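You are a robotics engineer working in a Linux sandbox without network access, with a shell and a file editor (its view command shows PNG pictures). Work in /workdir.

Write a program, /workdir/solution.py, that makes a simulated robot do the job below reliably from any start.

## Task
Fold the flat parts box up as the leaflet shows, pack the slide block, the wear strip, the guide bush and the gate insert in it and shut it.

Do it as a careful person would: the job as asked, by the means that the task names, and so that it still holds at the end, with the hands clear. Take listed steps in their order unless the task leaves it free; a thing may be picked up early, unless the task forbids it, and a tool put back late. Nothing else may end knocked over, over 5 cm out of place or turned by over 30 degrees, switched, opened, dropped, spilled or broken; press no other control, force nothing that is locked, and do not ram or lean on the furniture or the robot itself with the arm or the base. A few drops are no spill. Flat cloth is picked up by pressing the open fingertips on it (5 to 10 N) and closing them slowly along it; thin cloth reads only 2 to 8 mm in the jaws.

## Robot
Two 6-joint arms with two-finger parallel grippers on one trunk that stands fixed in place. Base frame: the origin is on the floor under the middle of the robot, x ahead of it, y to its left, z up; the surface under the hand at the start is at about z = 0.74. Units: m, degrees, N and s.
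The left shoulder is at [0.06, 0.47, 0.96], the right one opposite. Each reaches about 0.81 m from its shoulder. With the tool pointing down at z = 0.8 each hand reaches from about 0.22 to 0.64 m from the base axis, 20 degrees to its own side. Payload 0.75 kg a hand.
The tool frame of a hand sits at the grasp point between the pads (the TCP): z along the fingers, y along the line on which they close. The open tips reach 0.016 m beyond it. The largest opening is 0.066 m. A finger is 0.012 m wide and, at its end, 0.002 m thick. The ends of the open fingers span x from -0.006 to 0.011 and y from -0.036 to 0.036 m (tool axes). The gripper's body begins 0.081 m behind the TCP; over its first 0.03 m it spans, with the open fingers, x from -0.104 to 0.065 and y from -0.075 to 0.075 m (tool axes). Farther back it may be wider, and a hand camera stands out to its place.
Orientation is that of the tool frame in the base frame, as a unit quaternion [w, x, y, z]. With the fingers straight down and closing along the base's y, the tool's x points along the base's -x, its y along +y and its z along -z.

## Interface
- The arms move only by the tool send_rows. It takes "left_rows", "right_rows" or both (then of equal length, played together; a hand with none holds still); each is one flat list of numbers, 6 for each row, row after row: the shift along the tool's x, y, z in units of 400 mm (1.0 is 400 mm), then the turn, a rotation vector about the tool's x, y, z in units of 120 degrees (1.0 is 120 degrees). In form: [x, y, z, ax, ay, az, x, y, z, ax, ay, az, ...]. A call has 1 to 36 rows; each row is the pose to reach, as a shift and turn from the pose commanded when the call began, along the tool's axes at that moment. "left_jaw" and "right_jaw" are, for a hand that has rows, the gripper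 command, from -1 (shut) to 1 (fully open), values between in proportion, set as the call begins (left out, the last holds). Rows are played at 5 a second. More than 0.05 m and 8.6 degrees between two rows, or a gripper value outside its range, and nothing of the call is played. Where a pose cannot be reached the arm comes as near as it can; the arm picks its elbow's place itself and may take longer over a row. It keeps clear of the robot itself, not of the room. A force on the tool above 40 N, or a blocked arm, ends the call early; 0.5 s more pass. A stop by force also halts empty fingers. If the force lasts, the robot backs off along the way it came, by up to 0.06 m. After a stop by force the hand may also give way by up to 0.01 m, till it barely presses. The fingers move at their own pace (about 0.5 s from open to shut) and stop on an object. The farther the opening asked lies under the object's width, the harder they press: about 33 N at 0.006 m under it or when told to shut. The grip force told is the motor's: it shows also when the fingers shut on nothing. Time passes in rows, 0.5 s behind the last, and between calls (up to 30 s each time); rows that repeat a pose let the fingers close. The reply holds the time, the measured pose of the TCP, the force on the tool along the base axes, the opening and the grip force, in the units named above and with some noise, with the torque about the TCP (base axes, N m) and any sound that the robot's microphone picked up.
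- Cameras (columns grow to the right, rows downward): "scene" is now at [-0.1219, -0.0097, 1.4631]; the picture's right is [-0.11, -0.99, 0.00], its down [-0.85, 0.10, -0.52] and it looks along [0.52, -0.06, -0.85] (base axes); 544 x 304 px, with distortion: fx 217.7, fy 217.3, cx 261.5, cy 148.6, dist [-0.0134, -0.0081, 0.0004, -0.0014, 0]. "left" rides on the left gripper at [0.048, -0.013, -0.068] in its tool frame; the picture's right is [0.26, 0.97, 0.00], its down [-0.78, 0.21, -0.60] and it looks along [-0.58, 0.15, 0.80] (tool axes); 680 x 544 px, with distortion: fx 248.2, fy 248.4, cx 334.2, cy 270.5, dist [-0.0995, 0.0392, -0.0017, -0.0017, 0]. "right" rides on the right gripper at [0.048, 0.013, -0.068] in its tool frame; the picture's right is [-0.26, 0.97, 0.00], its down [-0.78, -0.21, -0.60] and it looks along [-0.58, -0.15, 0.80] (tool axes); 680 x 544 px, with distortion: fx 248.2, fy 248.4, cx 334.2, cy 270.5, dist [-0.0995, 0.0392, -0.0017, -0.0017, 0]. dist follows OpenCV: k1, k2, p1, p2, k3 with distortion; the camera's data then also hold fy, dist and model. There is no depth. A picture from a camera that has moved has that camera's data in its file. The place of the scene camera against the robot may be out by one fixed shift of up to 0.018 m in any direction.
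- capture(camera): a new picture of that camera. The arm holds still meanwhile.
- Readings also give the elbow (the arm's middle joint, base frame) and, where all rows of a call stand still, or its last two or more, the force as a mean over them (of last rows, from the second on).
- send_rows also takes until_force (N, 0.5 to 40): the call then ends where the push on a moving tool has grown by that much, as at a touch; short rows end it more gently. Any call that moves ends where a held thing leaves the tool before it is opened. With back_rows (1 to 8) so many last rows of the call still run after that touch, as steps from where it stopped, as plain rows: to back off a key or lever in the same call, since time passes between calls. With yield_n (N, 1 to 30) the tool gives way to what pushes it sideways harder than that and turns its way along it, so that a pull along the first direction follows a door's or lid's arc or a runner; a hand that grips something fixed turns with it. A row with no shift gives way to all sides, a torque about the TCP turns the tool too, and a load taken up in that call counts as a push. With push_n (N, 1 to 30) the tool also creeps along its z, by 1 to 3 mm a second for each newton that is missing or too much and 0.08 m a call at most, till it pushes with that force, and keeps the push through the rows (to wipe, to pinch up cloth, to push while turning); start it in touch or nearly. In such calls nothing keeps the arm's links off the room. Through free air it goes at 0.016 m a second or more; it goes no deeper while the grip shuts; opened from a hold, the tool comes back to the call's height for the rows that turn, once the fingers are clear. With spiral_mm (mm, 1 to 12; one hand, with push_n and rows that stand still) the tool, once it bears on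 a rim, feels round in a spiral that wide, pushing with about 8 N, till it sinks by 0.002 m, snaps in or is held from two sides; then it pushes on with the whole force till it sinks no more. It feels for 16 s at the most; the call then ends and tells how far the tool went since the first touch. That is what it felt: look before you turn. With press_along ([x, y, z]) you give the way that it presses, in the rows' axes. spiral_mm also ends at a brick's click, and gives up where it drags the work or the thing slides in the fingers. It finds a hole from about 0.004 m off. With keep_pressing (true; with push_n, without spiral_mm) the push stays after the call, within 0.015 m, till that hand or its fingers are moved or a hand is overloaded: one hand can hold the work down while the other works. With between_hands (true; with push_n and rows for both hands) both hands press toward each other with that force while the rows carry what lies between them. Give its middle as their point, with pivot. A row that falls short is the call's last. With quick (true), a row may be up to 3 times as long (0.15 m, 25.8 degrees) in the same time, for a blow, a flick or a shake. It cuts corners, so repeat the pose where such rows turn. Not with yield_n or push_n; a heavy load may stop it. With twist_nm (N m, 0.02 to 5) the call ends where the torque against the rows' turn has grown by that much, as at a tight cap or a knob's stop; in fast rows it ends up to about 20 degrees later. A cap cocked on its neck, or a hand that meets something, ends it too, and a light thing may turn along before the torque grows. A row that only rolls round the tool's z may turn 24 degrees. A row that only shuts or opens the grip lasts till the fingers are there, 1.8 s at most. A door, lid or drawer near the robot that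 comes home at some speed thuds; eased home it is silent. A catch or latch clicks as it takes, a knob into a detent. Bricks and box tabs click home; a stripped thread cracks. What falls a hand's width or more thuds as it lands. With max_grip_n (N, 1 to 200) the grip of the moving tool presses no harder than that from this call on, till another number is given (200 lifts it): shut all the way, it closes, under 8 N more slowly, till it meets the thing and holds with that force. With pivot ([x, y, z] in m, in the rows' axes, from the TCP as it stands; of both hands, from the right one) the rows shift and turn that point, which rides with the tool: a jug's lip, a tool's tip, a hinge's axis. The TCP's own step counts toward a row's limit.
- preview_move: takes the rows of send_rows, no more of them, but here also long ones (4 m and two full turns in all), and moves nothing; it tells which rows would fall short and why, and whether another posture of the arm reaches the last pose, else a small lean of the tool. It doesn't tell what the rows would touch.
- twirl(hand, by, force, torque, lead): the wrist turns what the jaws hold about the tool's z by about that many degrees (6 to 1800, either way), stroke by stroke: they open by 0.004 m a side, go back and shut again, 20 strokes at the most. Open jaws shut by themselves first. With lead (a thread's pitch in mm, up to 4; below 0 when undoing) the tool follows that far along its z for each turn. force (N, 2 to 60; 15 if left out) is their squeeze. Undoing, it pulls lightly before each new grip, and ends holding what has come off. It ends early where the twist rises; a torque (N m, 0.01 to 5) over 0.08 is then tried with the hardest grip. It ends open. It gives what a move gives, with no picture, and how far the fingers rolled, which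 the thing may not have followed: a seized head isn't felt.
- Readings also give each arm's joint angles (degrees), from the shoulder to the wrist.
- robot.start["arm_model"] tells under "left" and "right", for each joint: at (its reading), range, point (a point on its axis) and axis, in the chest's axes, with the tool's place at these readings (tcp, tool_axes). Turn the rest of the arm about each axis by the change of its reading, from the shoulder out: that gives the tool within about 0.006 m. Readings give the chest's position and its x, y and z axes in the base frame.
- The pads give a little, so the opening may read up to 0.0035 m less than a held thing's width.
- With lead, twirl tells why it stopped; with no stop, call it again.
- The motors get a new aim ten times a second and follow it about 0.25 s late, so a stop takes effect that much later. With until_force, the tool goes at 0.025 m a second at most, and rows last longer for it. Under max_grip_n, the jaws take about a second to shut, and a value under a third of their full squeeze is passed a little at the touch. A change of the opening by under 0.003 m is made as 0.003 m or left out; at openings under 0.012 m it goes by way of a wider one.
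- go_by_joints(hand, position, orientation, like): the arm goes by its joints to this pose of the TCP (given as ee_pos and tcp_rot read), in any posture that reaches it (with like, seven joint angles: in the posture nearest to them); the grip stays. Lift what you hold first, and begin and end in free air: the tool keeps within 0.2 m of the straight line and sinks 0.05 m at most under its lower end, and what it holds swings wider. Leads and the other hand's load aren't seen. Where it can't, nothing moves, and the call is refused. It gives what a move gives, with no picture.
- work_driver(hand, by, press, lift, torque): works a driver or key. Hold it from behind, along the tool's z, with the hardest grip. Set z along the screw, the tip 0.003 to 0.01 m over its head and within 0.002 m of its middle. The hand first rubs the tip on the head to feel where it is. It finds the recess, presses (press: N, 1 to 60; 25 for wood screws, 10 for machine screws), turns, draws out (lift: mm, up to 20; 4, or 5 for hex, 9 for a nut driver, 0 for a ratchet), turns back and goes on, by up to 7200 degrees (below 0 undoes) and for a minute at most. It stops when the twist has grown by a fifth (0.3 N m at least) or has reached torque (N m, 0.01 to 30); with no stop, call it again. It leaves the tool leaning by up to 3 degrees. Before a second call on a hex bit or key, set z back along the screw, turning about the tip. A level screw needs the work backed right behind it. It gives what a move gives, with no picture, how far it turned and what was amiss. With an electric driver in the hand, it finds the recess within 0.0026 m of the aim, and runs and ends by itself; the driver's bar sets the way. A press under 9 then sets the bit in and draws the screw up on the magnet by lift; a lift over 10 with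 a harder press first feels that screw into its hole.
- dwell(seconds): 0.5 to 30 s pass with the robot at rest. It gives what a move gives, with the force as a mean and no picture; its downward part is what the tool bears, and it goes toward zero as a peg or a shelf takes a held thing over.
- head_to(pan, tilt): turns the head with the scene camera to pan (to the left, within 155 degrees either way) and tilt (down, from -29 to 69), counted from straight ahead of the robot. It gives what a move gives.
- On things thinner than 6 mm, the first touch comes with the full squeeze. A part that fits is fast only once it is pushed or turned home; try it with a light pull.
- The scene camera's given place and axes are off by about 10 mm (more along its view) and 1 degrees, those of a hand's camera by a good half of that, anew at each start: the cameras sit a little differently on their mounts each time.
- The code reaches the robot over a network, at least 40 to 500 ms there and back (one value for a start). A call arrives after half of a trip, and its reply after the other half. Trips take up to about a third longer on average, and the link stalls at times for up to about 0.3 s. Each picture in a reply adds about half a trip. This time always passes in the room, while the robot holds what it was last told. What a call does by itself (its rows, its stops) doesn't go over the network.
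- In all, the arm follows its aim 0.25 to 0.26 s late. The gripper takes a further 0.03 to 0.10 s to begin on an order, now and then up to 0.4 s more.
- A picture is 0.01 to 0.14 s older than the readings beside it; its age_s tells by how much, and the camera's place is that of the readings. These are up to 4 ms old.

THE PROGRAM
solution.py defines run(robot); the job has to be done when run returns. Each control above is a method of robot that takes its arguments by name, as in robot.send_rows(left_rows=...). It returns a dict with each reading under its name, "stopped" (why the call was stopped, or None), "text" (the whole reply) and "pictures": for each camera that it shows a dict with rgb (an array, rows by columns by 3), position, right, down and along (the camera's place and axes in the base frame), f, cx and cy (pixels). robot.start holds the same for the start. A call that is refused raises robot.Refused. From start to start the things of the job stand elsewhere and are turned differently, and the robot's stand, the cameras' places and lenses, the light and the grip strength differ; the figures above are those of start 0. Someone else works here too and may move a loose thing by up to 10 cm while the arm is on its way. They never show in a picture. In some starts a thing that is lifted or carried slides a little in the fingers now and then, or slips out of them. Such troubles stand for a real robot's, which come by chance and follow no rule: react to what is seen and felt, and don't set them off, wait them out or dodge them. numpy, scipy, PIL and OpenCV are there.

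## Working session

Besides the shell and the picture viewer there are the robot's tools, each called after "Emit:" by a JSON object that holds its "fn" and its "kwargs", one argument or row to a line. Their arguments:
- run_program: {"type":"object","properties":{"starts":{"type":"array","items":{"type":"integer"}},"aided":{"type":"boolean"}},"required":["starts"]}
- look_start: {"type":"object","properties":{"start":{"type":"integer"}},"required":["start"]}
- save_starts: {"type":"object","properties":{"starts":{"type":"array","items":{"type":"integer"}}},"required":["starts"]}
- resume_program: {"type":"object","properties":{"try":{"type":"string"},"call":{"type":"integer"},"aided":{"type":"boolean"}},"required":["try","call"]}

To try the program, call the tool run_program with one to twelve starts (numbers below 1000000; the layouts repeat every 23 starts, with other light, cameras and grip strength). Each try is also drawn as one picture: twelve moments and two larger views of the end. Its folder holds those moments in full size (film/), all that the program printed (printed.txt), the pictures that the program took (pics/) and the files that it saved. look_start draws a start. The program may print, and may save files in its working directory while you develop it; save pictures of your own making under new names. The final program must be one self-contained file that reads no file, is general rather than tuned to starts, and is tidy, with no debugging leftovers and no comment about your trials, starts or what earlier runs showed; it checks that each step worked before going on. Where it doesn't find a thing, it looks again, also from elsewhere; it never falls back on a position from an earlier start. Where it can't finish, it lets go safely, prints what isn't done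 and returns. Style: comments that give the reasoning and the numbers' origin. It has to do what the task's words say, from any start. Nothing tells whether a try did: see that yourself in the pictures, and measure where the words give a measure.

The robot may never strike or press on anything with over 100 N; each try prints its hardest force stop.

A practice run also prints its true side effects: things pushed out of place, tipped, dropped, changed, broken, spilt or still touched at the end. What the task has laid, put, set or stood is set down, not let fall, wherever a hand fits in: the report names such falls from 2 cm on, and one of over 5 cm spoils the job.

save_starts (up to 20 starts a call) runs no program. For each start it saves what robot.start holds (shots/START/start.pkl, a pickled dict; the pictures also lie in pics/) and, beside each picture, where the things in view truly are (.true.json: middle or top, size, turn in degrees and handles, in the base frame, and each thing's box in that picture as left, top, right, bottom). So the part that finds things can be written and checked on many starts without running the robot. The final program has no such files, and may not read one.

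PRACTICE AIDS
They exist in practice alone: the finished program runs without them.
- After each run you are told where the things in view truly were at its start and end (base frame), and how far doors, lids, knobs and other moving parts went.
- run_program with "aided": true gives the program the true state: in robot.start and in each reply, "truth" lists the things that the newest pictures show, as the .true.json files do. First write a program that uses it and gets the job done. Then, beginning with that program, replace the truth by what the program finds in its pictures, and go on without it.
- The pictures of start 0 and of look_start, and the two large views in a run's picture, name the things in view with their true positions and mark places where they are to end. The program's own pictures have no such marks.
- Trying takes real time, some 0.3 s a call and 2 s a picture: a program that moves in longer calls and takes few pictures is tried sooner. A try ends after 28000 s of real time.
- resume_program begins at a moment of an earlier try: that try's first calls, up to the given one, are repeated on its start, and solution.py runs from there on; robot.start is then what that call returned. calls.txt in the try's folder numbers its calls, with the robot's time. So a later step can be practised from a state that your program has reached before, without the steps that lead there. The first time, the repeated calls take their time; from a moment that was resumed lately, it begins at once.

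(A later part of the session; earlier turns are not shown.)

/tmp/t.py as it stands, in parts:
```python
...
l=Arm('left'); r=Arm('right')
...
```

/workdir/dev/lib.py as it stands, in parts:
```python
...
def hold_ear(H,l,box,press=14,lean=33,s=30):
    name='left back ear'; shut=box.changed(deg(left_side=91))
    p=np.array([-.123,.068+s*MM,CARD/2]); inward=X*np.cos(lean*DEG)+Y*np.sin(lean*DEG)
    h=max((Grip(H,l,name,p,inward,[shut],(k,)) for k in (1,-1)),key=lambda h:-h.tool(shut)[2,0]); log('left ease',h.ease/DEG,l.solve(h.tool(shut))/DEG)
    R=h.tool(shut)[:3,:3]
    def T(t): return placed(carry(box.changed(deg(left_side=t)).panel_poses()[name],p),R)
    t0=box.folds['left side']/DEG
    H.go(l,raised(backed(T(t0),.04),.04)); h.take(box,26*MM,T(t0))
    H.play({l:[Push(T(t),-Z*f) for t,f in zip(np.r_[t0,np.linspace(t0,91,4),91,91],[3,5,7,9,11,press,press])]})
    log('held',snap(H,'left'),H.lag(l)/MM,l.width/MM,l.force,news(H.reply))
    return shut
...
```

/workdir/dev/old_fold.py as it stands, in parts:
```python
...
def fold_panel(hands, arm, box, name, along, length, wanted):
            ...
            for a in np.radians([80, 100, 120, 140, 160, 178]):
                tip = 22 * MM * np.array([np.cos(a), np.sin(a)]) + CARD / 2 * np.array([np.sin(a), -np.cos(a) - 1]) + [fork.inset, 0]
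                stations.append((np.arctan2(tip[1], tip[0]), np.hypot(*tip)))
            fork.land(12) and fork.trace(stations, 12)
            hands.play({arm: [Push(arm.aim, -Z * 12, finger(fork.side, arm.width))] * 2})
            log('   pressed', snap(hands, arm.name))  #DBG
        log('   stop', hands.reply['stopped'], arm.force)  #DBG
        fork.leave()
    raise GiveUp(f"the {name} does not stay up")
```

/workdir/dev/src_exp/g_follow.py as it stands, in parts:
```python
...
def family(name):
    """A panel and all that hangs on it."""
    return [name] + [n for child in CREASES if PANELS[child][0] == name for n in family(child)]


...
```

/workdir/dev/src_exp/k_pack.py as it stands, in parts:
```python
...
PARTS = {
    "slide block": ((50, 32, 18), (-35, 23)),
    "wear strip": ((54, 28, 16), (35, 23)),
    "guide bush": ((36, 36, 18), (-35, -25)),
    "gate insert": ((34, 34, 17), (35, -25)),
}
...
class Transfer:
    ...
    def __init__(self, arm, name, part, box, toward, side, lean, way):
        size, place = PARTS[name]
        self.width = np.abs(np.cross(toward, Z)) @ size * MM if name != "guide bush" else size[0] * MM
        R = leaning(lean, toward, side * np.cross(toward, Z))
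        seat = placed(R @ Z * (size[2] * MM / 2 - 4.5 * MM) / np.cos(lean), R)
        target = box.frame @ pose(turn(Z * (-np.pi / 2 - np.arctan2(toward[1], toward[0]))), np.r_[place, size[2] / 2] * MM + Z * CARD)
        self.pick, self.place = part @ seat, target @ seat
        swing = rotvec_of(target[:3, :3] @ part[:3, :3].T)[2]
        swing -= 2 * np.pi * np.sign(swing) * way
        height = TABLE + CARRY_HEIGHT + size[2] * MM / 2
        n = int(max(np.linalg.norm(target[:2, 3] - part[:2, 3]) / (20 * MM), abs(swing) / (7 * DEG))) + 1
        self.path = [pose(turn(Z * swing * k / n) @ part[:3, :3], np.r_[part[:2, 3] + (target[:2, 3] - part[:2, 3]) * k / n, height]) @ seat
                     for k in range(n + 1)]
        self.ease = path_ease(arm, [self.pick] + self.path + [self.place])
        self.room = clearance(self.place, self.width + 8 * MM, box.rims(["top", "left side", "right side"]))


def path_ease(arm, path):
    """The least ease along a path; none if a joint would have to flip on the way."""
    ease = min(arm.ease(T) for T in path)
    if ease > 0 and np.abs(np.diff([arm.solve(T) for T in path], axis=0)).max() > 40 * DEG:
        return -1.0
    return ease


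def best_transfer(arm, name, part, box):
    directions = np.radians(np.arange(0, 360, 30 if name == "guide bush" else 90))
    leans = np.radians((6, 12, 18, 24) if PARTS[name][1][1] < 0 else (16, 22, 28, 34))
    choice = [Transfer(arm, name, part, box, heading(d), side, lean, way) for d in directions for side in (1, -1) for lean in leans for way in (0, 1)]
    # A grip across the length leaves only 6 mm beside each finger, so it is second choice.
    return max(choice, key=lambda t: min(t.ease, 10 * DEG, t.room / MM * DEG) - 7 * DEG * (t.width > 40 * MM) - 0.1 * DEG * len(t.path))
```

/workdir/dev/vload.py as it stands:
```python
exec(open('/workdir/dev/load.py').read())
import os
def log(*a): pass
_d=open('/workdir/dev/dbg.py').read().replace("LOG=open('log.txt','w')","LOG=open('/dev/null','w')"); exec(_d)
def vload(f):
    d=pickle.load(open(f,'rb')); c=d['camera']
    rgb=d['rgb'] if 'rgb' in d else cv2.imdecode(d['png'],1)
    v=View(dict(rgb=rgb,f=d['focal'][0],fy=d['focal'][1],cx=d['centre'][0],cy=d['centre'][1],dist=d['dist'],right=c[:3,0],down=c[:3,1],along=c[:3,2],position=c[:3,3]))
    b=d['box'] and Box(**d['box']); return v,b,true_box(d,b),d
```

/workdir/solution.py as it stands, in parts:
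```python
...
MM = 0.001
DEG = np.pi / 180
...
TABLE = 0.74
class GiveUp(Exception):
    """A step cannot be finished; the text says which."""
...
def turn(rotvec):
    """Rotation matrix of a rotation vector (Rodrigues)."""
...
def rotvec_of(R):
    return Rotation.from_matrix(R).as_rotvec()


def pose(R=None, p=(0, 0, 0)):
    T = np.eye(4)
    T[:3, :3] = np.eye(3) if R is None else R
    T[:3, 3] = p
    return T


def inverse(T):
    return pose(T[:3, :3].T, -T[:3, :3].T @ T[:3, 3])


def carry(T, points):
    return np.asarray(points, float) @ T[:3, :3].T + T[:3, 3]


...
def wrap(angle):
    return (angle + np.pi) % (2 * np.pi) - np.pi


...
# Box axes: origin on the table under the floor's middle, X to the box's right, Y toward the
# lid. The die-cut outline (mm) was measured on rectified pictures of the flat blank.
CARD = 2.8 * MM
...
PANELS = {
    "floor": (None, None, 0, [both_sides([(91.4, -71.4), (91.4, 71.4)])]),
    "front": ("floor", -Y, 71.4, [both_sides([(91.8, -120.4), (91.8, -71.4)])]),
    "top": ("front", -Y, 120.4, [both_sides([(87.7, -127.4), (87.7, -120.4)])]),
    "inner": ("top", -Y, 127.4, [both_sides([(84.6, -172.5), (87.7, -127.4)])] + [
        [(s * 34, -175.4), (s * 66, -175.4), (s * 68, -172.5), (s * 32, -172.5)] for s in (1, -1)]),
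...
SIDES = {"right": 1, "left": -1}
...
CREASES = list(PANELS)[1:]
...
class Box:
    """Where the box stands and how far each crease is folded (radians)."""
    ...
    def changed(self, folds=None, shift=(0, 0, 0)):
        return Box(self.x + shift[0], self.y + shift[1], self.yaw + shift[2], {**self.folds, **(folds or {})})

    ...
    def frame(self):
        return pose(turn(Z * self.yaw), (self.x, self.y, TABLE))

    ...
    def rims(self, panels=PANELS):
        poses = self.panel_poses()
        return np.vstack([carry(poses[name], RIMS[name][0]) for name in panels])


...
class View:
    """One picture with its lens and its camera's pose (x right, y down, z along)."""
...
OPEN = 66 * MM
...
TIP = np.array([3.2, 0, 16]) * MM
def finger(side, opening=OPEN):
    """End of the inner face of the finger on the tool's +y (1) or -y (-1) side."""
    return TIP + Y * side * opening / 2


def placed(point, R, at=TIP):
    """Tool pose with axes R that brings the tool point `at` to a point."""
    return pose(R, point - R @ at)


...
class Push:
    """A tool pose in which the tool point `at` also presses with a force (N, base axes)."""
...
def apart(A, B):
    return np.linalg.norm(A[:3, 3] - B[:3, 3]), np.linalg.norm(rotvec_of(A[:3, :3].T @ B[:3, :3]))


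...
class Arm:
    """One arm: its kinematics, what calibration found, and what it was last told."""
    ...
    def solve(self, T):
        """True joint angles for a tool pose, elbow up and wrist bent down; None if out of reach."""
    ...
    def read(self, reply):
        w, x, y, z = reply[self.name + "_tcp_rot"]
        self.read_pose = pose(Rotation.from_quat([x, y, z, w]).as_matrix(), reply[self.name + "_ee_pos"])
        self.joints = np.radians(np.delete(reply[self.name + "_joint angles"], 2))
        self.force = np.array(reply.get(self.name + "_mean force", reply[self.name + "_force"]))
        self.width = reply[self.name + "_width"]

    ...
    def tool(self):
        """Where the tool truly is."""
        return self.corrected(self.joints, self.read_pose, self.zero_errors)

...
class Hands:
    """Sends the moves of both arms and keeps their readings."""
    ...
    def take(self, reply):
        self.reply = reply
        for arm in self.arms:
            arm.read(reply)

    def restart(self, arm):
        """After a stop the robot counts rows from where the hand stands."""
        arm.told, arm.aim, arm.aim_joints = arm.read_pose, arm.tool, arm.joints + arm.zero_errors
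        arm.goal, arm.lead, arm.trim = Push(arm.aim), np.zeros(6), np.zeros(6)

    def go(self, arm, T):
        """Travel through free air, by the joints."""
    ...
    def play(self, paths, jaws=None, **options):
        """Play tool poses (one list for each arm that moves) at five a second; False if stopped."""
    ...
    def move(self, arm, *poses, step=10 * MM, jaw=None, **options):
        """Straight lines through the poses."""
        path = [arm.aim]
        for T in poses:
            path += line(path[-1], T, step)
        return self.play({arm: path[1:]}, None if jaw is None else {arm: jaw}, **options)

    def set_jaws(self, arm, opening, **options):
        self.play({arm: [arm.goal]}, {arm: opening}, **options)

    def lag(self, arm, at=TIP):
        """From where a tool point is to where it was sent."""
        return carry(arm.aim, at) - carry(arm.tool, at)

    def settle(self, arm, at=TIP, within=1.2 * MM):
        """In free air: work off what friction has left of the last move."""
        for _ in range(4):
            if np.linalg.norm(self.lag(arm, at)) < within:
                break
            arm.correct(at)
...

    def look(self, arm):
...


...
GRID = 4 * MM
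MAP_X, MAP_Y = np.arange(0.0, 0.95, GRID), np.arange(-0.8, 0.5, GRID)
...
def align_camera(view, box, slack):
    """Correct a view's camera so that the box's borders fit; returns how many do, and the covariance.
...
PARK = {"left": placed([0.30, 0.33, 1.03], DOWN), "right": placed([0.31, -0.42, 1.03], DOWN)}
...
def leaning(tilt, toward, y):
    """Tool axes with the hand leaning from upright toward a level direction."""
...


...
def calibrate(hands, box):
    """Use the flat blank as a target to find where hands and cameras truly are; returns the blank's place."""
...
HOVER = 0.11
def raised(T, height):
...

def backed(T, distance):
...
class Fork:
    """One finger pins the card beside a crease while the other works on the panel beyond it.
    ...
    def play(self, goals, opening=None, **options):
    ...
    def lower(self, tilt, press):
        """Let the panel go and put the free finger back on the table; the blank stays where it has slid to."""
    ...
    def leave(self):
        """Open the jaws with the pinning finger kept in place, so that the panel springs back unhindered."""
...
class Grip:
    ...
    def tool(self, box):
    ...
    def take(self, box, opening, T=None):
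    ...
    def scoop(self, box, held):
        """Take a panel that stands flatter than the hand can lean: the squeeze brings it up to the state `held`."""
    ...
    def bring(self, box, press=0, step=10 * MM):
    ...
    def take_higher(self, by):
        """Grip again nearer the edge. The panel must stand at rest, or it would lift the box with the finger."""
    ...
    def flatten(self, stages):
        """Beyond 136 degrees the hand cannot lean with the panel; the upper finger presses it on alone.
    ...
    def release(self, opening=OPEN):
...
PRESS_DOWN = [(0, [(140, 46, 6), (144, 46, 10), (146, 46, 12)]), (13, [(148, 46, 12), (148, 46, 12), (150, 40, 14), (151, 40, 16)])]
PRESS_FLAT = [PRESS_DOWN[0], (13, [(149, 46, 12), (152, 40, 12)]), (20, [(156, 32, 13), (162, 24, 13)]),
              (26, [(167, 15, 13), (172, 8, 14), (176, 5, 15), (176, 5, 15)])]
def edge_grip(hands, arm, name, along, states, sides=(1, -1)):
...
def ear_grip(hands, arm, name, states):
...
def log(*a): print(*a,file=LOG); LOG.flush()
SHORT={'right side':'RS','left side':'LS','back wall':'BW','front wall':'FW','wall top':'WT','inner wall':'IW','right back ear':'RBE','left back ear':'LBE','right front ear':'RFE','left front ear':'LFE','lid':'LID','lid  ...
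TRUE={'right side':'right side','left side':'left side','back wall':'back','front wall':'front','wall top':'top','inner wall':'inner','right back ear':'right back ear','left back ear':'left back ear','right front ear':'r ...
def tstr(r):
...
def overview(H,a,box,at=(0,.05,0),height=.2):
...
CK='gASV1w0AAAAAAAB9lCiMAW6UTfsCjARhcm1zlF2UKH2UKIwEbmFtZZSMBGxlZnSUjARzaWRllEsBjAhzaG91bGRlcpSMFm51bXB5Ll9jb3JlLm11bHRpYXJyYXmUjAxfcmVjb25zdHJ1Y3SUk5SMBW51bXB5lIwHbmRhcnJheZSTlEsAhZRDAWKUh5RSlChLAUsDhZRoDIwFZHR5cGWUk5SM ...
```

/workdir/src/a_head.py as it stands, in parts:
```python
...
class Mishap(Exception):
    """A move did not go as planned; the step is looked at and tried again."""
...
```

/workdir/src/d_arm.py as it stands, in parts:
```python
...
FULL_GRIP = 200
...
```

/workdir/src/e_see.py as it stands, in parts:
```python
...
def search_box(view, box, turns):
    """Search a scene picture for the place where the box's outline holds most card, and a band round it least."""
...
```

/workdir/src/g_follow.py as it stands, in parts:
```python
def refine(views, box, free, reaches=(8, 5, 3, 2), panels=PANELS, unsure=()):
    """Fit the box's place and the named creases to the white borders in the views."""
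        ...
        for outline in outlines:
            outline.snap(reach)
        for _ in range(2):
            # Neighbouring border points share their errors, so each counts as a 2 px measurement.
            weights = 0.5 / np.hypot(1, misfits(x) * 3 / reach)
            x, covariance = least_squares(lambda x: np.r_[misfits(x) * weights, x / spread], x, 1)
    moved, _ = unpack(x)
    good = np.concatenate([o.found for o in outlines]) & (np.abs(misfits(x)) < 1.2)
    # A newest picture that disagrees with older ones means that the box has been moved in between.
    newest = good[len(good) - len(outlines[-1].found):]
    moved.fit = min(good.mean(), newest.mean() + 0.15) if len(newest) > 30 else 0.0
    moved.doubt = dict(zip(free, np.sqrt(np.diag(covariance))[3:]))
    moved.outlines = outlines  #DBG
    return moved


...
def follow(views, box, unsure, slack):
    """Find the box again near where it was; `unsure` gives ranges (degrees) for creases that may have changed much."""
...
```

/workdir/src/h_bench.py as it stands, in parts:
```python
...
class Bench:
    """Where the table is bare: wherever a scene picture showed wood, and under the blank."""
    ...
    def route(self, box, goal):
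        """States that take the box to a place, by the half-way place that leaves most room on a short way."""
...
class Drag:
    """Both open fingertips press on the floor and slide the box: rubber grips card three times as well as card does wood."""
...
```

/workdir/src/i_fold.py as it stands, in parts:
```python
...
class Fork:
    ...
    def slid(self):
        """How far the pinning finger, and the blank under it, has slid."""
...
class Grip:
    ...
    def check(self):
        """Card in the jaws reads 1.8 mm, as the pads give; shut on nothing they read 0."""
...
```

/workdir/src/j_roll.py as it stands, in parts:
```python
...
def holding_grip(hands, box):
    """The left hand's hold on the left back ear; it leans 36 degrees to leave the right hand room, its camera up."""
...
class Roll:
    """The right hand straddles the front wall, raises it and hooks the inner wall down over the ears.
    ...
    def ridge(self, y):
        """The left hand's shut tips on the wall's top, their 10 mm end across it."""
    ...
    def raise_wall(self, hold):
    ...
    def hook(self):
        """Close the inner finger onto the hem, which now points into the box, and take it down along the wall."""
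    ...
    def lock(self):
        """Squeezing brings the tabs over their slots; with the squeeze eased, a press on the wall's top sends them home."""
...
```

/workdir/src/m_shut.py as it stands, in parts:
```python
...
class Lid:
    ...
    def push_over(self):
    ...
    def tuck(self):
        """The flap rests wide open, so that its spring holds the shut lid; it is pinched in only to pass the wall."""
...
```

```bash
cd /workdir; python3 - <<'E'
p='src/g_follow.py'; s=open(p).read()
s=s.replace("    moved.fit = min(good.mean(), newest.mean() + 0.15) if len(newest) > 30 else 0.0\n","    moved.fit = min(good.mean(), newest.mean() + 0.15 if len(newest) > 40 else 1) if len(good) > 40 else 0.0\n")
open(p,'w').write(s)
p='src/k_pack.py'; s=open(p).read()
a=s.index('def path_ease'); b=s.index('def best_transfer'); s=s[:a]+'''def packing_ease(arm, box):
    """Ease of the left hand over the box's far corners."""
    return min(max(arm.ease(box.frame @ placed(np.array([x, 23, 7]) * MM, leaning(lean * DEG, -Y, side * X)))
                   for lean in (16, 25, 34) for side in (1, -1)) for x in (-35, 35))


'''+s[b:]
s=s.replace("path_ease(arm, [self.pick]","arm.path_ease([self.pick]")
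open(p,'w').write(s)
E
cat > src/n_job.py <<'E'
# ---------------------------------------------------------------- the job
# Where the box best stands for each step (x, y, yaw). Flat panels are prised up with their crease
# pointing at the right shoulder, as the wrist can lean both ways only about that line; the roll
# and the packing need the box within the left arm's reach too.
FOR_SIDES, FOR_EARS, FOR_FRONT = (0.335, -0.30, -66), (0.38, -0.26, -95), (0.37, -0.27, -150)
FOR_ROLL, FOR_FLAP, FOR_PACKING = (0.35, -0.175, -86), (0.33, -0.19, -156), (0.33, -0.10, -158)
EARS = ("right back ear", "right front ear", "left front ear", "left back ear")
GOOD_FIT = 0.62   # share of the borders found; a wrong pose finds under half


class Job:
    def __init__(self, robot):
        self.hands = Hands(robot)
        self.box = self.bench = None
        self.views = []   # pictures of the box since it was last touched
        self.scene_error = np.eye(4)

    # ---- seeing
    def scene(self):
        view = View(self.hands.robot.capture(camera="scene")["pictures"]["scene"])
        view.camera = view.camera @ self.scene_error
        keep(self.hands, view, 'scene')  #DBG
        return view

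    def park(self, *arms):
        for arm in arms:
            if apart(arm.aim, PARK[arm.name])[0] > 20 * MM:
                self.hands.go(arm, PARK[arm.name])

    def survey(self):
        """Find the blank, calibrate on it, and map the free table. It must lie still through all of it."""
        hands, every_yaw = self.hands, np.radians(np.arange(-180, 180, 3))
        for pan, tilt in ((-15, 54), (-15, 54), (-35, 50), (5, 50)):
            try:
                self.park(*hands.arms)
                hands.take(hands.robot.head_to(pan=pan, tilt=tilt))
                before = search_box(self.scene(), Box(0, 0, 0), every_yaw)
                if before is None:
                    continue
                self.box = calibrate(hands, before)
                scene = self.scene()
                after = search_box(scene, before, every_yaw)
                if after is None or moved(before, after):
                    continue
                given = scene.camera
                scene.camera = self.box.frame @ inverse(after.frame) @ given
                align_camera(scene, self.box, 10 * MM)
                self.scene_error = inverse(given) @ scene.camera
                calibrated(self)  #DBG
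                self.look_over({}, count=2)
                self.bench = Bench([scene, self.scene()], self.box)
                return
            except Mishap as why:
                print("looking again:", why)
                self.let_go()
        raise GiveUp("the flat box was not found")

    def fits(self, unsure, slack, guesses=({},)):
        """Fit the box to the newest pictures, starting from each guess at its folds; True if one agrees with them."""
        box = max((follow(self.views[-3:], self.box.bent(**guess), unsure, slack) for guess in guesses), key=lambda box: box.fit)
        box = judged(self, box, unsure)  #DBG
        good = box.fit > GOOD_FIT and all(box.doubt[name] < 3 * DEG for name in unsure)
        self.box = box if good else self.box
        return good

    def take_overviews(self, unsure, count):
        arm, box = self.hands.right, self.box
        target = np.mean([points.mean(0) for points in (box.rims(["floor", "lid"]), box.rims(unsure or ["floor"]))], 0)
        for _ in range(count):
            self.hands.go(arm, overview(arm, target, box.frame[:3, 1], 0.31, self.views[-2:]))
            self.views.append(self.hands.look(arm))

    def look_over(self, unsure, guesses=({},), count=1):
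        """Find the box after it was touched. If it is not as expected, look from elsewhere, then search the table."""
        self.take_overviews(unsure, count)
        if self.fits(unsure, 24 * MM, guesses):
            return
        self.views = self.views[-1:]
        self.take_overviews(unsure, 1)
        if self.fits(unsure, 40 * MM, guesses):
            return
        for widen in (0, 30):
            self.park(*self.hands.arms)
            self.box = search_box(self.scene(), self.box, np.radians(np.arange(-60, 61, 3))) or self.box
            self.views = []
            self.take_overviews(unsure, 3)
            bent = {name: int(angle / DEG) for name, angle in self.box.folds.items() if widen and angle > 10 * DEG}
            if self.fits({**{name: (angle - widen, angle + widen) for name, angle in bent.items()}, **unsure}, 24 * MM, guesses):
                return
        raise GiveUp("the box cannot be made out")

    def approach(self, T):
        """Bring the right hand over its work, and make sure from there that the box is still where it was."""
        arm, planned = self.hands.right, self.box
        self.hands.go(arm, T)
        self.views.append(self.hands.look(arm))
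        if not self.fits({}, 8 * MM):
            self.views = []
            self.look_over({}, count=2)
            self.hands.go(arm, T)
        if moved(planned, self.box):
            raise Mishap("the box has been moved")

    # ---- trying, and trying again
    def let_go(self):
        """Open a little, draw the fingers straight out and rise; the left hand goes home."""
        hands = self.hands
        for arm in hands.arms:
            for _ in range(3):
                try:
                    arm.restart()
                    if carry(arm.tool, TIP)[2] < TABLE + 0.16:
                        hands.move(arm, raised(arm.aim, 3 * MM), jaw=min(arm.width + 14 * MM, OPEN), max_grip_n=FULL_GRIP)
                        hands.move(arm, backed(arm.aim, 40 * MM), raised(backed(arm.aim, 40 * MM), 60 * MM))
                    if arm is hands.left:
                        self.park(arm)
                    break
                except Mishap as why:
                    print("letting go:", why)

    def attempt(self, action, unsure, guesses=({},)):
        """Do something to the box, then see what has come of it."""
        hands = self.hands
        for step in (action, lambda: None, lambda: None):
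            try:
                step()
                self.views = [hands.look(hands.right)]
                return self.look_over(unsure, guesses)
            except Mishap as why:
                print("mishap:", why)
                log('  MISHAP', why)  #DBG
                self.let_go()
        raise GiveUp("the right hand cannot move freely")

    def stand(self, wanted, ease, drift=(0, 0, 0)):
        """Slide the box to where the next step has room and ease, unless it has them already."""
        def slide():
            drag = Drag(self.hands, self.hands.right, self.bench.route(self.box, place))
            self.approach(raised(self.box.frame @ drag.seat, HOVER))
            drag.run(self.bench.route(self.box, place))
            self.box = place.changed(self.box.folds)

        for _ in range(3):
            place = self.bench.stand(self.box, wanted, ease, drift)
            if not moved(self.box, place):
                return
            log(' slide to', bstr(place)[:24])  #DBG
            self.attempt(slide, {})

    # ---- folding
    def angle(self, name):
        return self.box.folds[name] / DEG

    def prise_up(self, name, along, wanted, ease=lambda box: np.inf):
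        """Bring a flat panel to rest at 18 degrees or more, so that a finger fits under its edge."""
        def fork(box):
            return Fork(self.hands, self.hands.right, box, name, along)

        def pump():
            self.approach(fork(self.box).hover)
            working = fork(self.box)
            try:
                working.pump()
            finally:
                self.box = self.box.changed(shift=working.slid())
                working.leave()

        drift = -PANELS[name][1] * 35 * MM
        for _ in range(6):
            if self.angle(name) >= 18:
                return
            self.stand(wanted, lambda box: min(fork(box).ease, ease(box.changed(shift=box.frame[:3, :3] @ drift))), drift)
            log(' pump', name)  #DBG
            self.attempt(pump, {name: (-4, 64)})
        if self.angle(name) < 18:
            raise GiveUp(f"the {name} does not come up")

    def crease(self, name, along, wanted, enough, deepest=136, stages=None):
        """Fold a panel until it rests at `enough` degrees."""
        def grip(box, depth=22 * MM):
            states = [box.changed({name: angle * DEG}) for angle in np.linspace(50, deepest, 4)]
            return edge_grip(self.hands, self.hands.right, name, along, states, depth)

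        def bend():
            steep = self.angle(name) > 50
            held = grip(self.box, 13 * MM if steep and stages else 22 * MM)
            self.approach(raised(held.tool(self.box.changed({name: 90 * DEG})), 80 * MM) if steep else held.hover)
            if steep:
                held.take(self.box, 40 * MM)
                held.check()
            else:
                held.scoop(self.box, self.box.changed({name: max(self.angle(name) + 10, min(self.angle(name) + 27, 55)) * DEG}))
            self.box = held.box
            held.bend(90, 2)
            held.bend(deepest)
            if steep and stages:
                return held.flatten(stages)
            held.bend(0.6 * (deepest - 15) + 6, 1)
            if not stages:
                return held.release(44 * MM)
            held.take_higher(9 * MM)
            held.bend(deepest)
            held.flatten(stages)

        for _ in range(4):
            self.prise_up(name, along, wanted, lambda box: grip(box).ease)
            self.stand(wanted, lambda box: grip(box).ease)
            log(' bend', name)  #DBG
            self.attempt(bend, {name: (0, 110), **{ear: (-24, 4) for ear in family(name)[1:]}})
            if self.angle(name) >= enough:
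                return
        raise GiveUp(f"the {name} does not stay up")

    def ear(self, name):
        side = PANELS[name][0]

        def grip(box, ear=name):
            return ear_grip(self.hands, self.hands.right, box, ear)

        def turn_in():
            held = grip(self.box)
            self.approach(held.hover)
            rest, upright = self.box.folds[side], self.box.changed({side: 90 * DEG})
            # The open jaws meet the leaning ear half way; their squeeze then sets the side upright.
            T = held.tool(upright)
            T[:2, 3] += (carry(held.tool(self.box), TIP) - carry(T, TIP))[:2] / 2
            held.take(upright, 44 * MM, T)
            held.check()
            held.bend(163, 5)
            held.bend(92, 5)
            held.release(30 * MM)
            self.box = held.box.changed({side: rest})

        for _ in range(4):
            if self.angle(name) >= 78:
                return
            self.stand(FOR_EARS, lambda box: min(grip(box, ear).ease for ear in EARS if box.folds[ear] < 78 * DEG))
            log(' ear', name)  #DBG
            self.attempt(turn_in, {name: (-30, 110)})
        if self.angle(name) < 78:
            raise GiveUp(f"the {name} does not stay in")

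    def roll(self):
        hands = self.hands

        def roll_over():
            self.approach(Roll(hands, self.box).hover)
            hold = holding_grip(hands, self.box)
            hands.go(hands.left, hold.hover)
            hold.take(self.box, 26 * MM)
            hold.check()
            hold.bring(self.box.bent(left_side=80), 10)
            self.box, self.views = hold.box, [hands.look(hands.right)]
            self.fits({}, 8 * MM)
            roll = Roll(hands, self.box)
            roll.raise_wall(hold)
            roll.hook()
            hands.play(hands.left, [Push(hold.tool(hold.box), -Z * force) for force in (12, 6, 0)])
            hold.release(26 * MM)
            roll.lock()
            self.park(hands.left)
            roll.leave()

        locked = dict(front=90, top=83, inner=97, left_side=89, right_side=89, left_front_ear=90, right_front_ear=90)
        for _ in range(4):
            self.prise_up("front", 0, FOR_FRONT)
            self.stand(FOR_ROLL, lambda box: Roll(hands, box).ease())
            log(' roll')  #DBG
            self.attempt(roll_over, {"front": (10, 94), "top": (0, 90)}, (locked, dict(front=45, top=10), dict(front=45, top=40)))
            if self.angle("front") > 84 and self.angle("top") > 70:
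                return
        raise GiveUp("the front wall's tabs are not in their slots")

    def raise_back(self):
        """By the flap, bring back wall and lid upright; they sink back to about 36 degrees."""
        hands = self.hands

        def grip(box):
            return edge_grip(hands, hands.right, "flap", 0, [box, box.bent(back=40, lid=9), box.bent(back=84, lid=14)])

        def ease(box):
            return min(grip(box).ease, Lid(hands, hands.right, box.bent(back=36)).ease, packing_ease(hands.left, box))

        def lift():
            held = grip(self.box)
            self.approach(held.hover)
            held.take(self.box, 44 * MM)
            held.check()
            for back, lid in ((40, 9), (84, 14), (38, 0)):
                held.bring(held.box.bent(back=back, lid=lid), 0, 15 * MM)
            held.release(44 * MM)
            self.box = held.box

        for _ in range(3):
            self.stand(FOR_PACKING, ease)
            log(' lift')  #DBG
            self.attempt(lift, {"back": (0, 60)})
            if self.angle("back") > 26:
                return
        raise GiveUp("the back wall does not come up")

    def shut(self):
        hands = self.hands

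        def close():
            self.approach(Lid(hands, hands.right, self.box).hover)
            lid = Lid(hands, hands.right, self.box)
            lid.push_over()
            lid.tuck()

        for _ in range(3):
            log(' shut')  #DBG
            self.attempt(close, {"lid": (-10, 100)}, (dict(back=88, lid=93, flap=86), dict(back=45, lid=30), dict(back=60, lid=50)))
            if self.angle("back") > 82 and self.angle("back") + self.angle("lid") > 174:
                return
        raise GiveUp("the lid does not stay shut")

    def steps(self):
        return ([("find the box", self.survey)]
                + [(f"raise the {side} side", lambda side=side: self.crease(side + " side", 0, FOR_SIDES, 78, stages=PRESS_DOWN)) for side in SIDES]
                + [(f"turn the {ear} in", lambda ear=ear: self.ear(ear)) for ear in EARS]
                + [("crease the inner wall", lambda: self.crease("inner", 0, FOR_FRONT, 62, 140)),
                   ("roll the front wall and lock its tabs", self.roll)]
                + [(f"fold the {side} wing", lambda side=side: self.crease(side + " wing", 0.2, FOR_SIDES, 85, stages=PRESS_FLAT)) for side in SIDES]
                + [("fold the flap", lambda: self.crease("flap", 0, FOR_FLAP, 44, 102)), ("raise the back wall", self.raise_back)]
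                + [(f"pack the {name}", lambda name=name: self.pack(name)) for name in PARTS]
                + [("shut the lid", self.shut)])


def moved(a, b):
    return np.hypot(a.x - b.x, a.y - b.y) > 10 * MM or abs(wrap(a.yaw - b.yaw)) > 4 * DEG


def run(robot):
    job = Job(robot)
    job, first = begin(job, robot)  #DBG
    left = job.steps()
    left = left[first:LAST]  #DBG
    try:
        while left:
            checkpoint(job, left[0][0])  #DBG
            left[0][1]()
            left.pop(0)
    except (GiveUp, Mishap) as why:
        print(f"Stopped: {why}. Not done: " + "; ".join(what for what, _ in left) + ".")
        log('GAVE UP', left[0][0], why)  #DBG
        job.let_go()
    try:
        job.park(*job.hands.arms)
    except Mishap as why:
        print("The hands could not go home:", why)
    finish(job, left)  #DBG
E
cat > dev/dbg.py <<'E'
import pickle, time, json, base64, zlib, traceback
np.set_printoptions(precision=1,suppress=True,linewidth=200)
LOG=open('log.txt','w')
def log(*a,**k): print(*a,file=LOG,**k); LOG.flush()
SHORT={'right side':'RS','left side':'LS','back wall':'BW','front wall':'FW','wall top':'WT','inner wall':'IW','right back ear':'RBE','left back ear':'LBE','right front ear':'RFE','left front ear':'LFE','lid':'LID','lid flap':'FLAP','right lid wing':'RW','left lid wing':'LW'}
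TRUE={'right side':'right side','left side':'left side','back wall':'back','front wall':'front','wall top':'top','inner wall':'inner','right back ear':'right back ear','left back ear':'left back ear','right front ear':'right front ear','left front ear':'left front ear','lid':'lid','lid flap':'flap','right lid wing':'right wing','left lid wing':'left wing'}
ABB={TRUE[k]:v for k,v in SHORT.items()}
def tstr(r):
    o=[]
    T={t['name'].replace('flat parts box','').strip():t for t in r.get('truth') or []}
    if '' in T: t=T['']; o.append('[%.0f %.0f %.0f y%d t%s]'%(*(np.array(t['centre'])*1000),t['yaw'],t['tilt']))
    o+=['%s=%d'%(SHORT[n],round(T[n]['now'])) for n in SHORT if n in T and abs(T[n]['now'])>1.5]
    return ' '.join(o)
def true_box(r,old=None):
    T={t['name'].replace('flat parts box','').strip():t for t in r.get('truth') or []}
    if '' not in T: return old
    t=T['']; yaw=t['yaw']*DEG
    f=dict(old.folds) if old else {}
    f.update({TRUE[n]:t['now']*DEG for n,t in T.items() if n in TRUE})
    return Box(T['']['centre'][0],T['']['centre'][1],yaw,f)
class Count:
    def __init__(s,r,n=0): s.r=r; s.n=n; s.start=r.start; s.Refused=r.Refused; s.truth=r.start; s.all={}; s.aided=bool(r.start.get('truth'))
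    def __getattr__(s,k):
        f=getattr(s.r,k)
        def g(**kw):
            try: r=f(**kw)
            except s.Refused as e: log('   REFUSED',k,str(e)[:200]); raise
            s.n+=1
            if r.get('truth') and k=='capture': s.truth=r; s.all.update({t['name']:t for t in r['truth']})
            for x in r.get('text','').split('\n'):
                if any(k in x.lower() for k in ('click','sound','heard','thud','crack')): log('   SOUND',s.n,x[:200])
            return r
        return g
def inbox(box,p): return carry(inverse(box.frame),p)/MM
def fing(a,box,side=-1): return 'B%s A%s w%.1f'%(inbox(box,carry(a.tool,finger(-side,a.width)))[1:],inbox(box,carry(a.tool,finger(side,a.width)))[1:],a.width/MM)
def bstr(b): return '[%.1f %.1f y%.1f] '%(b.x/MM,b.y/MM,b.yaw/DEG)+' '.join('%s=%d'%(SHORT[k],round(b.folds[n]/DEG)) for k,n in TRUE.items() if abs(b.folds[n])>1.5*DEG)
def bdict(b): return b and dict(x=b.x,y=b.y,yaw=b.yaw,folds=dict(b.folds))
META=[]; FITS=[]; JOB=[None]
def keep(H,v,cam):
    v.n=H.robot.n; cv2.imwrite('v%04d.jpg'%v.n,v.rgb[...,::-1],[cv2.IMWRITE_JPEG_QUALITY,94,cv2.IMWRITE_JPEG_SAMPLING_FACTOR,cv2.IMWRITE_JPEG_SAMPLING_FACTOR_444])
    META.append(dict(n=v.n,cam=cam,focal=v.focal,centre=v.centre,dist=v.dist,camera=v.camera,truth=H.robot.truth.get('truth'),box=JOB[0] and bdict(JOB[0].box)))
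def dump(job): pickle.dump(dict(views=META,fits=FITS,off=getattr(job,'off',None)),open('meta.pkl','wb'))
VERBOSE=[False]; PEEK=[True]; LAST=None; CHEAT=[True]; CK={}
def peek(H,arm):
    if not (H.robot.aided and PEEK[0]): return ''
    H.robot.capture(camera=arm.name); return tstr(H.robot.truth)
def tips(f,what):
    a=f.arm; o=[]
    for sd in (-f.side,f.side):
        p=carry(a.tool,finger(sd,a.width))-f.pin; o.append('(%.1f %.1f)'%((p@f.out-f.inset)/MM,(p[2]+CARD)/MM))
    log('    .',what,'A',o[0],'B',o[1],'w %.1f g %.1f'%(a.width/MM,f.hands.reply[a.name+'_grasp_force']),a.force,peek(f.hands,a) if VERBOSE[0] else '')
def calibrated(job):
    t=true_box(job.hands.robot.truth)
    job.off=np.array([job.box.x-t.x,job.box.y-t.y,0]) if t else np.zeros(3); log('OFF',job.off/MM,'scene err',job.scene_error[:3,3]/MM,rotvec_of(job.scene_error[:3,:3])/DEG)
def judged(job,box,unsure):
    R=job.hands.robot; t=true_box(dict(truth=list(R.all.values())),box) if R.aided else None
    FITS.append(dict(views=[v.n for v in job.views[-3:] if hasattr(v,'n')],prior=bdict(job.box),unsure=unsure,got=bdict(box),fit=box.fit,true=bdict(t)))
    doubt=' doubt %.1f'%max(box.doubt[n]/DEG for n in unsure) if unsure else ''
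    if t is None or t is box: log('  seen',R.n,bstr(box),'fit %.2f'%box.fit+doubt); return box
    t=t.changed(shift=job.off); e=np.array([box.x-t.x,box.y-t.y])/MM; de={n:(box.folds[n]-t.folds[n])/DEG for n in CREASES}
    bad=np.hypot(*e)>12 or abs(wrap(box.yaw-t.yaw))>4*DEG or max(map(abs,de.values()))>10
    log('  seen',R.n,'fit %.2f'%box.fit+doubt,'err %.0f %.0f %.0f'%(*e,wrap(box.yaw-t.yaw)/DEG),' '.join('%s%+d'%(ABB[n],d) for n,d in de.items() if abs(d)>3.5),'WRONG' if bad else '','|',bstr(t) if unsure or bad else bstr(t).split(']')[0]+']')
    if bad and CHEAT[0] and box.fit>GOOD_FIT:
        box=refine(job.views[-3:],t,[n for n in CREASES if abs(t.folds[n])>2*DEG or n in unsure],reaches=(12,8,5,3,2)); log('  CHEAT fit %.2f'%box.fit); box.fit=1; box.doubt=dict.fromkeys(CREASES,0)
    return box
def news(r): return ' / '.join(x for x in r['text'].split('\n') if x and not x.startswith(('left_','right_','time:','chest ','head pan','left joints allow','right joints allow')))[:230]
def checkpoint(job,what):
    H=job.hands; k=[w for w,_ in job.steps()].index(what); log('STEP',k,what,'call',H.robot.n,'t=%.0f'%H.reply['time'],'real %.0f'%(time.time()-T0))
    if job.bench is None: return
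    d=dict(step=k,n=H.robot.n,key=np.r_[H.left.joints,H.right.joints],arms=[{**vars(a),'goal':vars(a.goal)} for a in H.arms],box=bdict(job.box),bare=np.packbits(job.bench.distance>0),
           more={k:v for k,v in vars(job).items() if k not in ('hands','box','bench','views')},all=H.robot.all)
    open('step%02d.ck'%k,'wb').write(zlib.compress(pickle.dumps(d))); dump(job)
T0=time.time()
def begin(job,robot):
    JOB[0]=job; H=job.hands; H.robot=Count(robot)
    if robot.start['time']<1: return job,0
    key=np.r_[H.left.joints,H.right.joints]
    d=min((pickle.loads(zlib.decompress(base64.b64decode(c))) for c in CK.values()),key=lambda d:np.abs(d['key']-key).max()); log('resumed, key off %.2f deg'%(np.abs(d['key']-key).max()/DEG))
    H.robot.n=d['n']; H.robot.all=d['all']
    for a,v in zip(H.arms,d['arms']): vars(a).update(v); a.goal=Push(**v['goal'])
    vars(job).update(d['more']); job.box=Box(**d['box']); job.bench=Bench.__new__(Bench)
    bare=np.unpackbits(d['bare'])[:len(MAP_X)*len(MAP_Y)].reshape(len(MAP_X),-1)
    job.bench.distance=(cv2.distanceTransform(bare,cv2.DIST_L2,5)-cv2.distanceTransform(1-bare,cv2.DIST_L2,5))*GRID
    job.views=[H.look(H.right)]
    return job,d['step']
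def finish(job,left):
    H=job.hands; H.robot.capture(camera='scene'); log('END','DONE' if not left else 'FAILED','t=%.0f'%H.reply['time'],'real %.0f'%(time.time()-T0),tstr(H.robot.truth)); dump(job)
E
cat > dev/e.py <<'E'
def pack(self,name):
    H=self.hands; l=H.left; box=self.box
    self.park(H.right)
    if name=='slide block':
        self.scene(); vs=[]
        c=np.mean([H.robot.all[n]['centre'] for n in PARTS if n in H.robot.all],0)
        for k in range(3): H.go(l,overview(l,c,Y,.25,vs)); vs.append(H.look(l))
    def part(): t=H.robot.all[name]; return pose(turn(Z*t['yaw']*DEG),np.array(t['centre'])+self.off)
    t=best_transfer(l,name,part(),box); H.go(l,raised(t.path[0],.04)); H.look(l)
    t=best_transfer(l,name,part(),box)
    log(name,'ease %.0f room %.0f w %.0f lean %.0f'%(t.ease/DEG,t.room/MM,t.width/MM,np.degrees(np.arccos(-t.pick[2,2]))))
    H.go(l,raised(t.path[0],.02)); H.move(l,raised(t.pick,.025),jaw=min(t.width+24*MM,OPEN),max_grip_n=200); H.settle(l); H.move(l,t.pick); H.settle(l)
    H.set_jaws(l,0); log('  width %.1f'%(l.width/MM),l.lag()/MM)
    try:
        H.move(l,t.path[0]); H.play(l,t.path); H.settle(l); log('  carried %.1f'%(l.width/MM),l.lag()/MM)
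        H.move(l,raised(t.place,.008),step=8*MM); H.settle(l); H.move(l,raised(t.place,-.002),step=3*MM); log('  down',l.lag()/MM,l.force)
        H.set_jaws(l,t.width+8*MM); H.move(l,raised(t.place,.09),step=15*MM)
    except Mishap as why: log('  MISHAP',why); self.let_go()
    H.look(l)
    log('  ',[(x['name'],inbox(box,np.array(x['centre'])+self.off),x['tilt']) for x in H.robot.all.values() if x['name']==name])
    if name=='gate insert': self.park(l); self.views=[]; self.look_over({},count=2)
Job.pack=pack
E
cat > dev/x.sh <<'E'
#!/bin/bash
# x.sh [checkpoints...] : sources + debug helpers + dev/e.py
cd /workdir; for f in src/[a-y]_*.py dev/dbg.py dev/e.py; do cat $f; echo; echo; done > solution.py
for c in "$@"; do echo "CK['$c']='$(base64 -w0 $c)'" >> solution.py; python3 -c "import pickle,zlib;print('$c','resume call',pickle.loads(zlib.decompress(open('$c','rb').read()))['n'])"; done
python3 -m py_compile solution.py && rm -rf __pycache__; python3 -m pyflakes solution.py 2>/dev/null | grep -i undefined
E
mv dev/lib.py dev/lib_old.py; dev/x.sh
cat > /tmp/t5.py <<'E'
exec(open('/workdir/dev/vload.py').read())
class HH: left=Arm('left'); right=Arm('right')
H=HH; a=H.right; a.aim_joints=a.solve(PARK['right'])
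def B(w,**k): return Box(w[0],w[1],w[2]*DEG).bent(**k)
def gr(b,name,along,deepest=136): return edge_grip(H,a,name,along,[b.changed({name:t*DEG}) for t in np.linspace(50,deepest,4)]).ease/DEG
for n,al,w,dp in (('right side',0,FOR_SIDES,136),('left side',0,FOR_SIDES,136),('inner',0,FOR_FRONT,140),('right wing',.2,FOR_SIDES,136),('left wing',.2,FOR_SIDES,136),('flap',0,FOR_FLAP,102)):
    b=B(w); d=b.changed(shift=b.frame[:3,:3]@(-PANELS[n][1]*.035)); f=Fork(H,a,b,n,al); print(n,'fork %.0f inset %.1f span %.1f grip %.0f drifted %.0f'%(f.ease/DEG,f.inset/MM,f.span/MM,gr(b,n,al,dp),gr(d,n,al,dp)))
f=Fork(H,a,B(FOR_FRONT,inner=72,top=5),'front',0); print('front',f.ease/DEG,f.inset/MM,f.span/MM,f.overhang)
for w in [(x,y,yaw) for yaw in (-66,-80,-95,-110,-125,-150) for x,y in ((.33,-.3),(.38,-.26),(.34,-.22))]:
    b=B(w,right_side=82,left_side=82,**{e:-14 for e in EARS}); print(w,np.round([ear_grip(H,a,b,e).ease/DEG for e in EARS]))
for yaw in (-70,-78,-86,-94,-102):
  for x in (.31,.35,.39):
    o=[]
    for y in (-.14,-.175,-.2,-.225):
        b=B((x,y,yaw),right_side=82,left_side=82,front=22,inner=72,**{e:84 for e in EARS}); r=Roll(H,b)
        o.append('%3.0f/%3.0f/%3.0f'%(r.ease()/DEG,holding_grip(H,b).ease/DEG,H.left.ease(r.ridge(-62))/DEG))
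    print(yaw,x,o)
for w in [(x,y,yaw) for yaw in (-145,-158,-170) for x,y in ((.33,-.1),(.33,-.16),(.33,-.2),(.38,-.16))]:
    b=B(w,flap=52); print(w,np.round([edge_grip(H,a,'flap',0,[b,b.bent(back=40,lid=9),b.bent(back=84,lid=14)]).ease/DEG,Lid(H,a,b.bent(back=36)).ease/DEG,packing_ease(H.left,b)/DEG]))
E
python3 /tmp/t5.py
```

```text
right side fork 24 inset 13.2 span 62.5 grip 31 drifted 31
left side fork 24 inset 13.2 span 62.5 grip 19 drifted 26
inner fork 29 inset 17.4 span 62.5 grip 18 drifted 27
right wing fork 15 inset 20.0 span 60.8 grip 10 drifted 10
left wing fork 17 inset 20.0 span 60.8 grip -1 drifted 4
flap fork 29 inset 20.0 span 60.8 grip 28 drifted 31
front 29.918008494951426 6.526637113357762 62.5 0.014010090199233594
(0.33, -0.3, -66) [  4.  18. -13.   0.]
(0.38, -0.26, -66) [ 7. 14. 12. -0.]
(0.34, -0.22, -66) [15.  4. -8.  6.]
(0.33, -0.3, -80) [17.  2. -7. 10.]
(0.38, -0.26, -80) [20. -2. 18. 10.]
(0.34, -0.22, -80) [28. -5. -2. 16.]
(0.33, -0.3, -95) [28. -4.  6. 21.]
(0.38, -0.26, -95) [34.  3. 31. 21.]
(0.34, -0.22, -95) [ 32. -17.  11.  26.]
(0.33, -0.3, -110) [ 25. -12.  18.  31.]
(0.38, -0.26, -110) [31. -2. 37. 25.]
(0.34, -0.22, -110) [29. -7. 23. 27.]
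(0.33, -0.3, -125) [ 23. -17.  33.  37.]
(0.38, -0.26, -125) [ 29. -13.  36.  26.]
(0.34, -0.22, -125) [ 28. -12.  35.  29.]
(0.33, -0.3, -150) [ 18. -22.  36.  36.]
(0.38, -0.26, -150) [26. -3. 30. 31.]
(0.34, -0.22, -150) [ 23. -17.  29.  34.]
-70 0.31 ['-11/ -4/ -8', '-11/ -1/ -8', '-11/  2/ -8', '-11/  7/ -8']
-70 0.35 ['-57/  1/  9', '-57/  3/ 12', '-57/  7/ 12', '-57/  4/ 12']
-70 0.39 ['-57/  6/ 12', '-57/  9/ 17', '-57/  4/ 17', '-57/-57/ 11']
-78 0.31 ['-11/  5/  3', '-11/  6/  3', '-11/  8/  3', '-11/  6/  3']
-78 0.35 ['-57/  9/ 10', '-57/ 11/ 15', '-57/  7/ 19', '-57/ -4/ 16']
-78 0.39 ['-57/ 14/ 14', '-57/  6/ 19', '-57/ -5/ 18', '-57/-57/ 13']
-86 0.31 ['-12/ 13/ 11', '-12/ 14/ 14', '-12/  8/ 16', '-12/ -1/ 16']
-86 0.35 ['-57/ 15/ 15', '-57/  8/ 18', '-57/ -1/ 21', '-57/-57/ 17']
-86 0.39 ['-57/  8/ 19', '-57/ -4/ 22', '-57/-57/ 18', '-57/-57/ 12']
-94 0.31 ['-14/ 16/ 17', '-14/  8/ 20', '-14/  0/ 22', '-57/-57/ 19']
-94 0.35 ['-57/ 10/ 21', '-57/ -1/ 24', '-57/-57/ 21', '-57/-57/ 16']
-94 0.39 ['-57/ -0/ 26', '-57/-57/ 21', '-57/-57/ 16', '-57/-57/ 11']
-102 0.31 ['-16/ 10/ 24', '-16/ -0/ 26', '-57/-57/ 22', '-57/-57/ 18']
-102 0.35 ['-57/  1/ 28', '-57/-57/ 23', '-57/-57/ 19', '-57/-57/ 14']
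-102 0.39 ['-57/-57/ 24', '-57/-57/ 19', '-57/-57/ 14', '-57/-57/  7']
(0.33, -0.1, -145) [ 20. -57.  13.]
(0.33, -0.16, -145) [21. -4. -3.]
(0.33, -0.2, -145) [ 21.  -1. -57.]
(0.38, -0.16, -145) [ 12.  -3. -57.]
(0.33, -0.1, -158) [-57.  -1.  14.]
(0.33, -0.16, -158) [-57.  -1.   1.]
(0.33, -0.2, -158) [-57. -57. -57.]
(0.38, -0.16, -158) [ 18. -57. -57.]
(0.33, -0.1, -170) [ -0. -57.  13.]
(0.33, -0.16, -170) [-57. -57.  -4.]
(0.33, -0.2, -170) [-57.  -4. -57.]
(0.38, -0.16, -170) [-57. -57. -57.]
```

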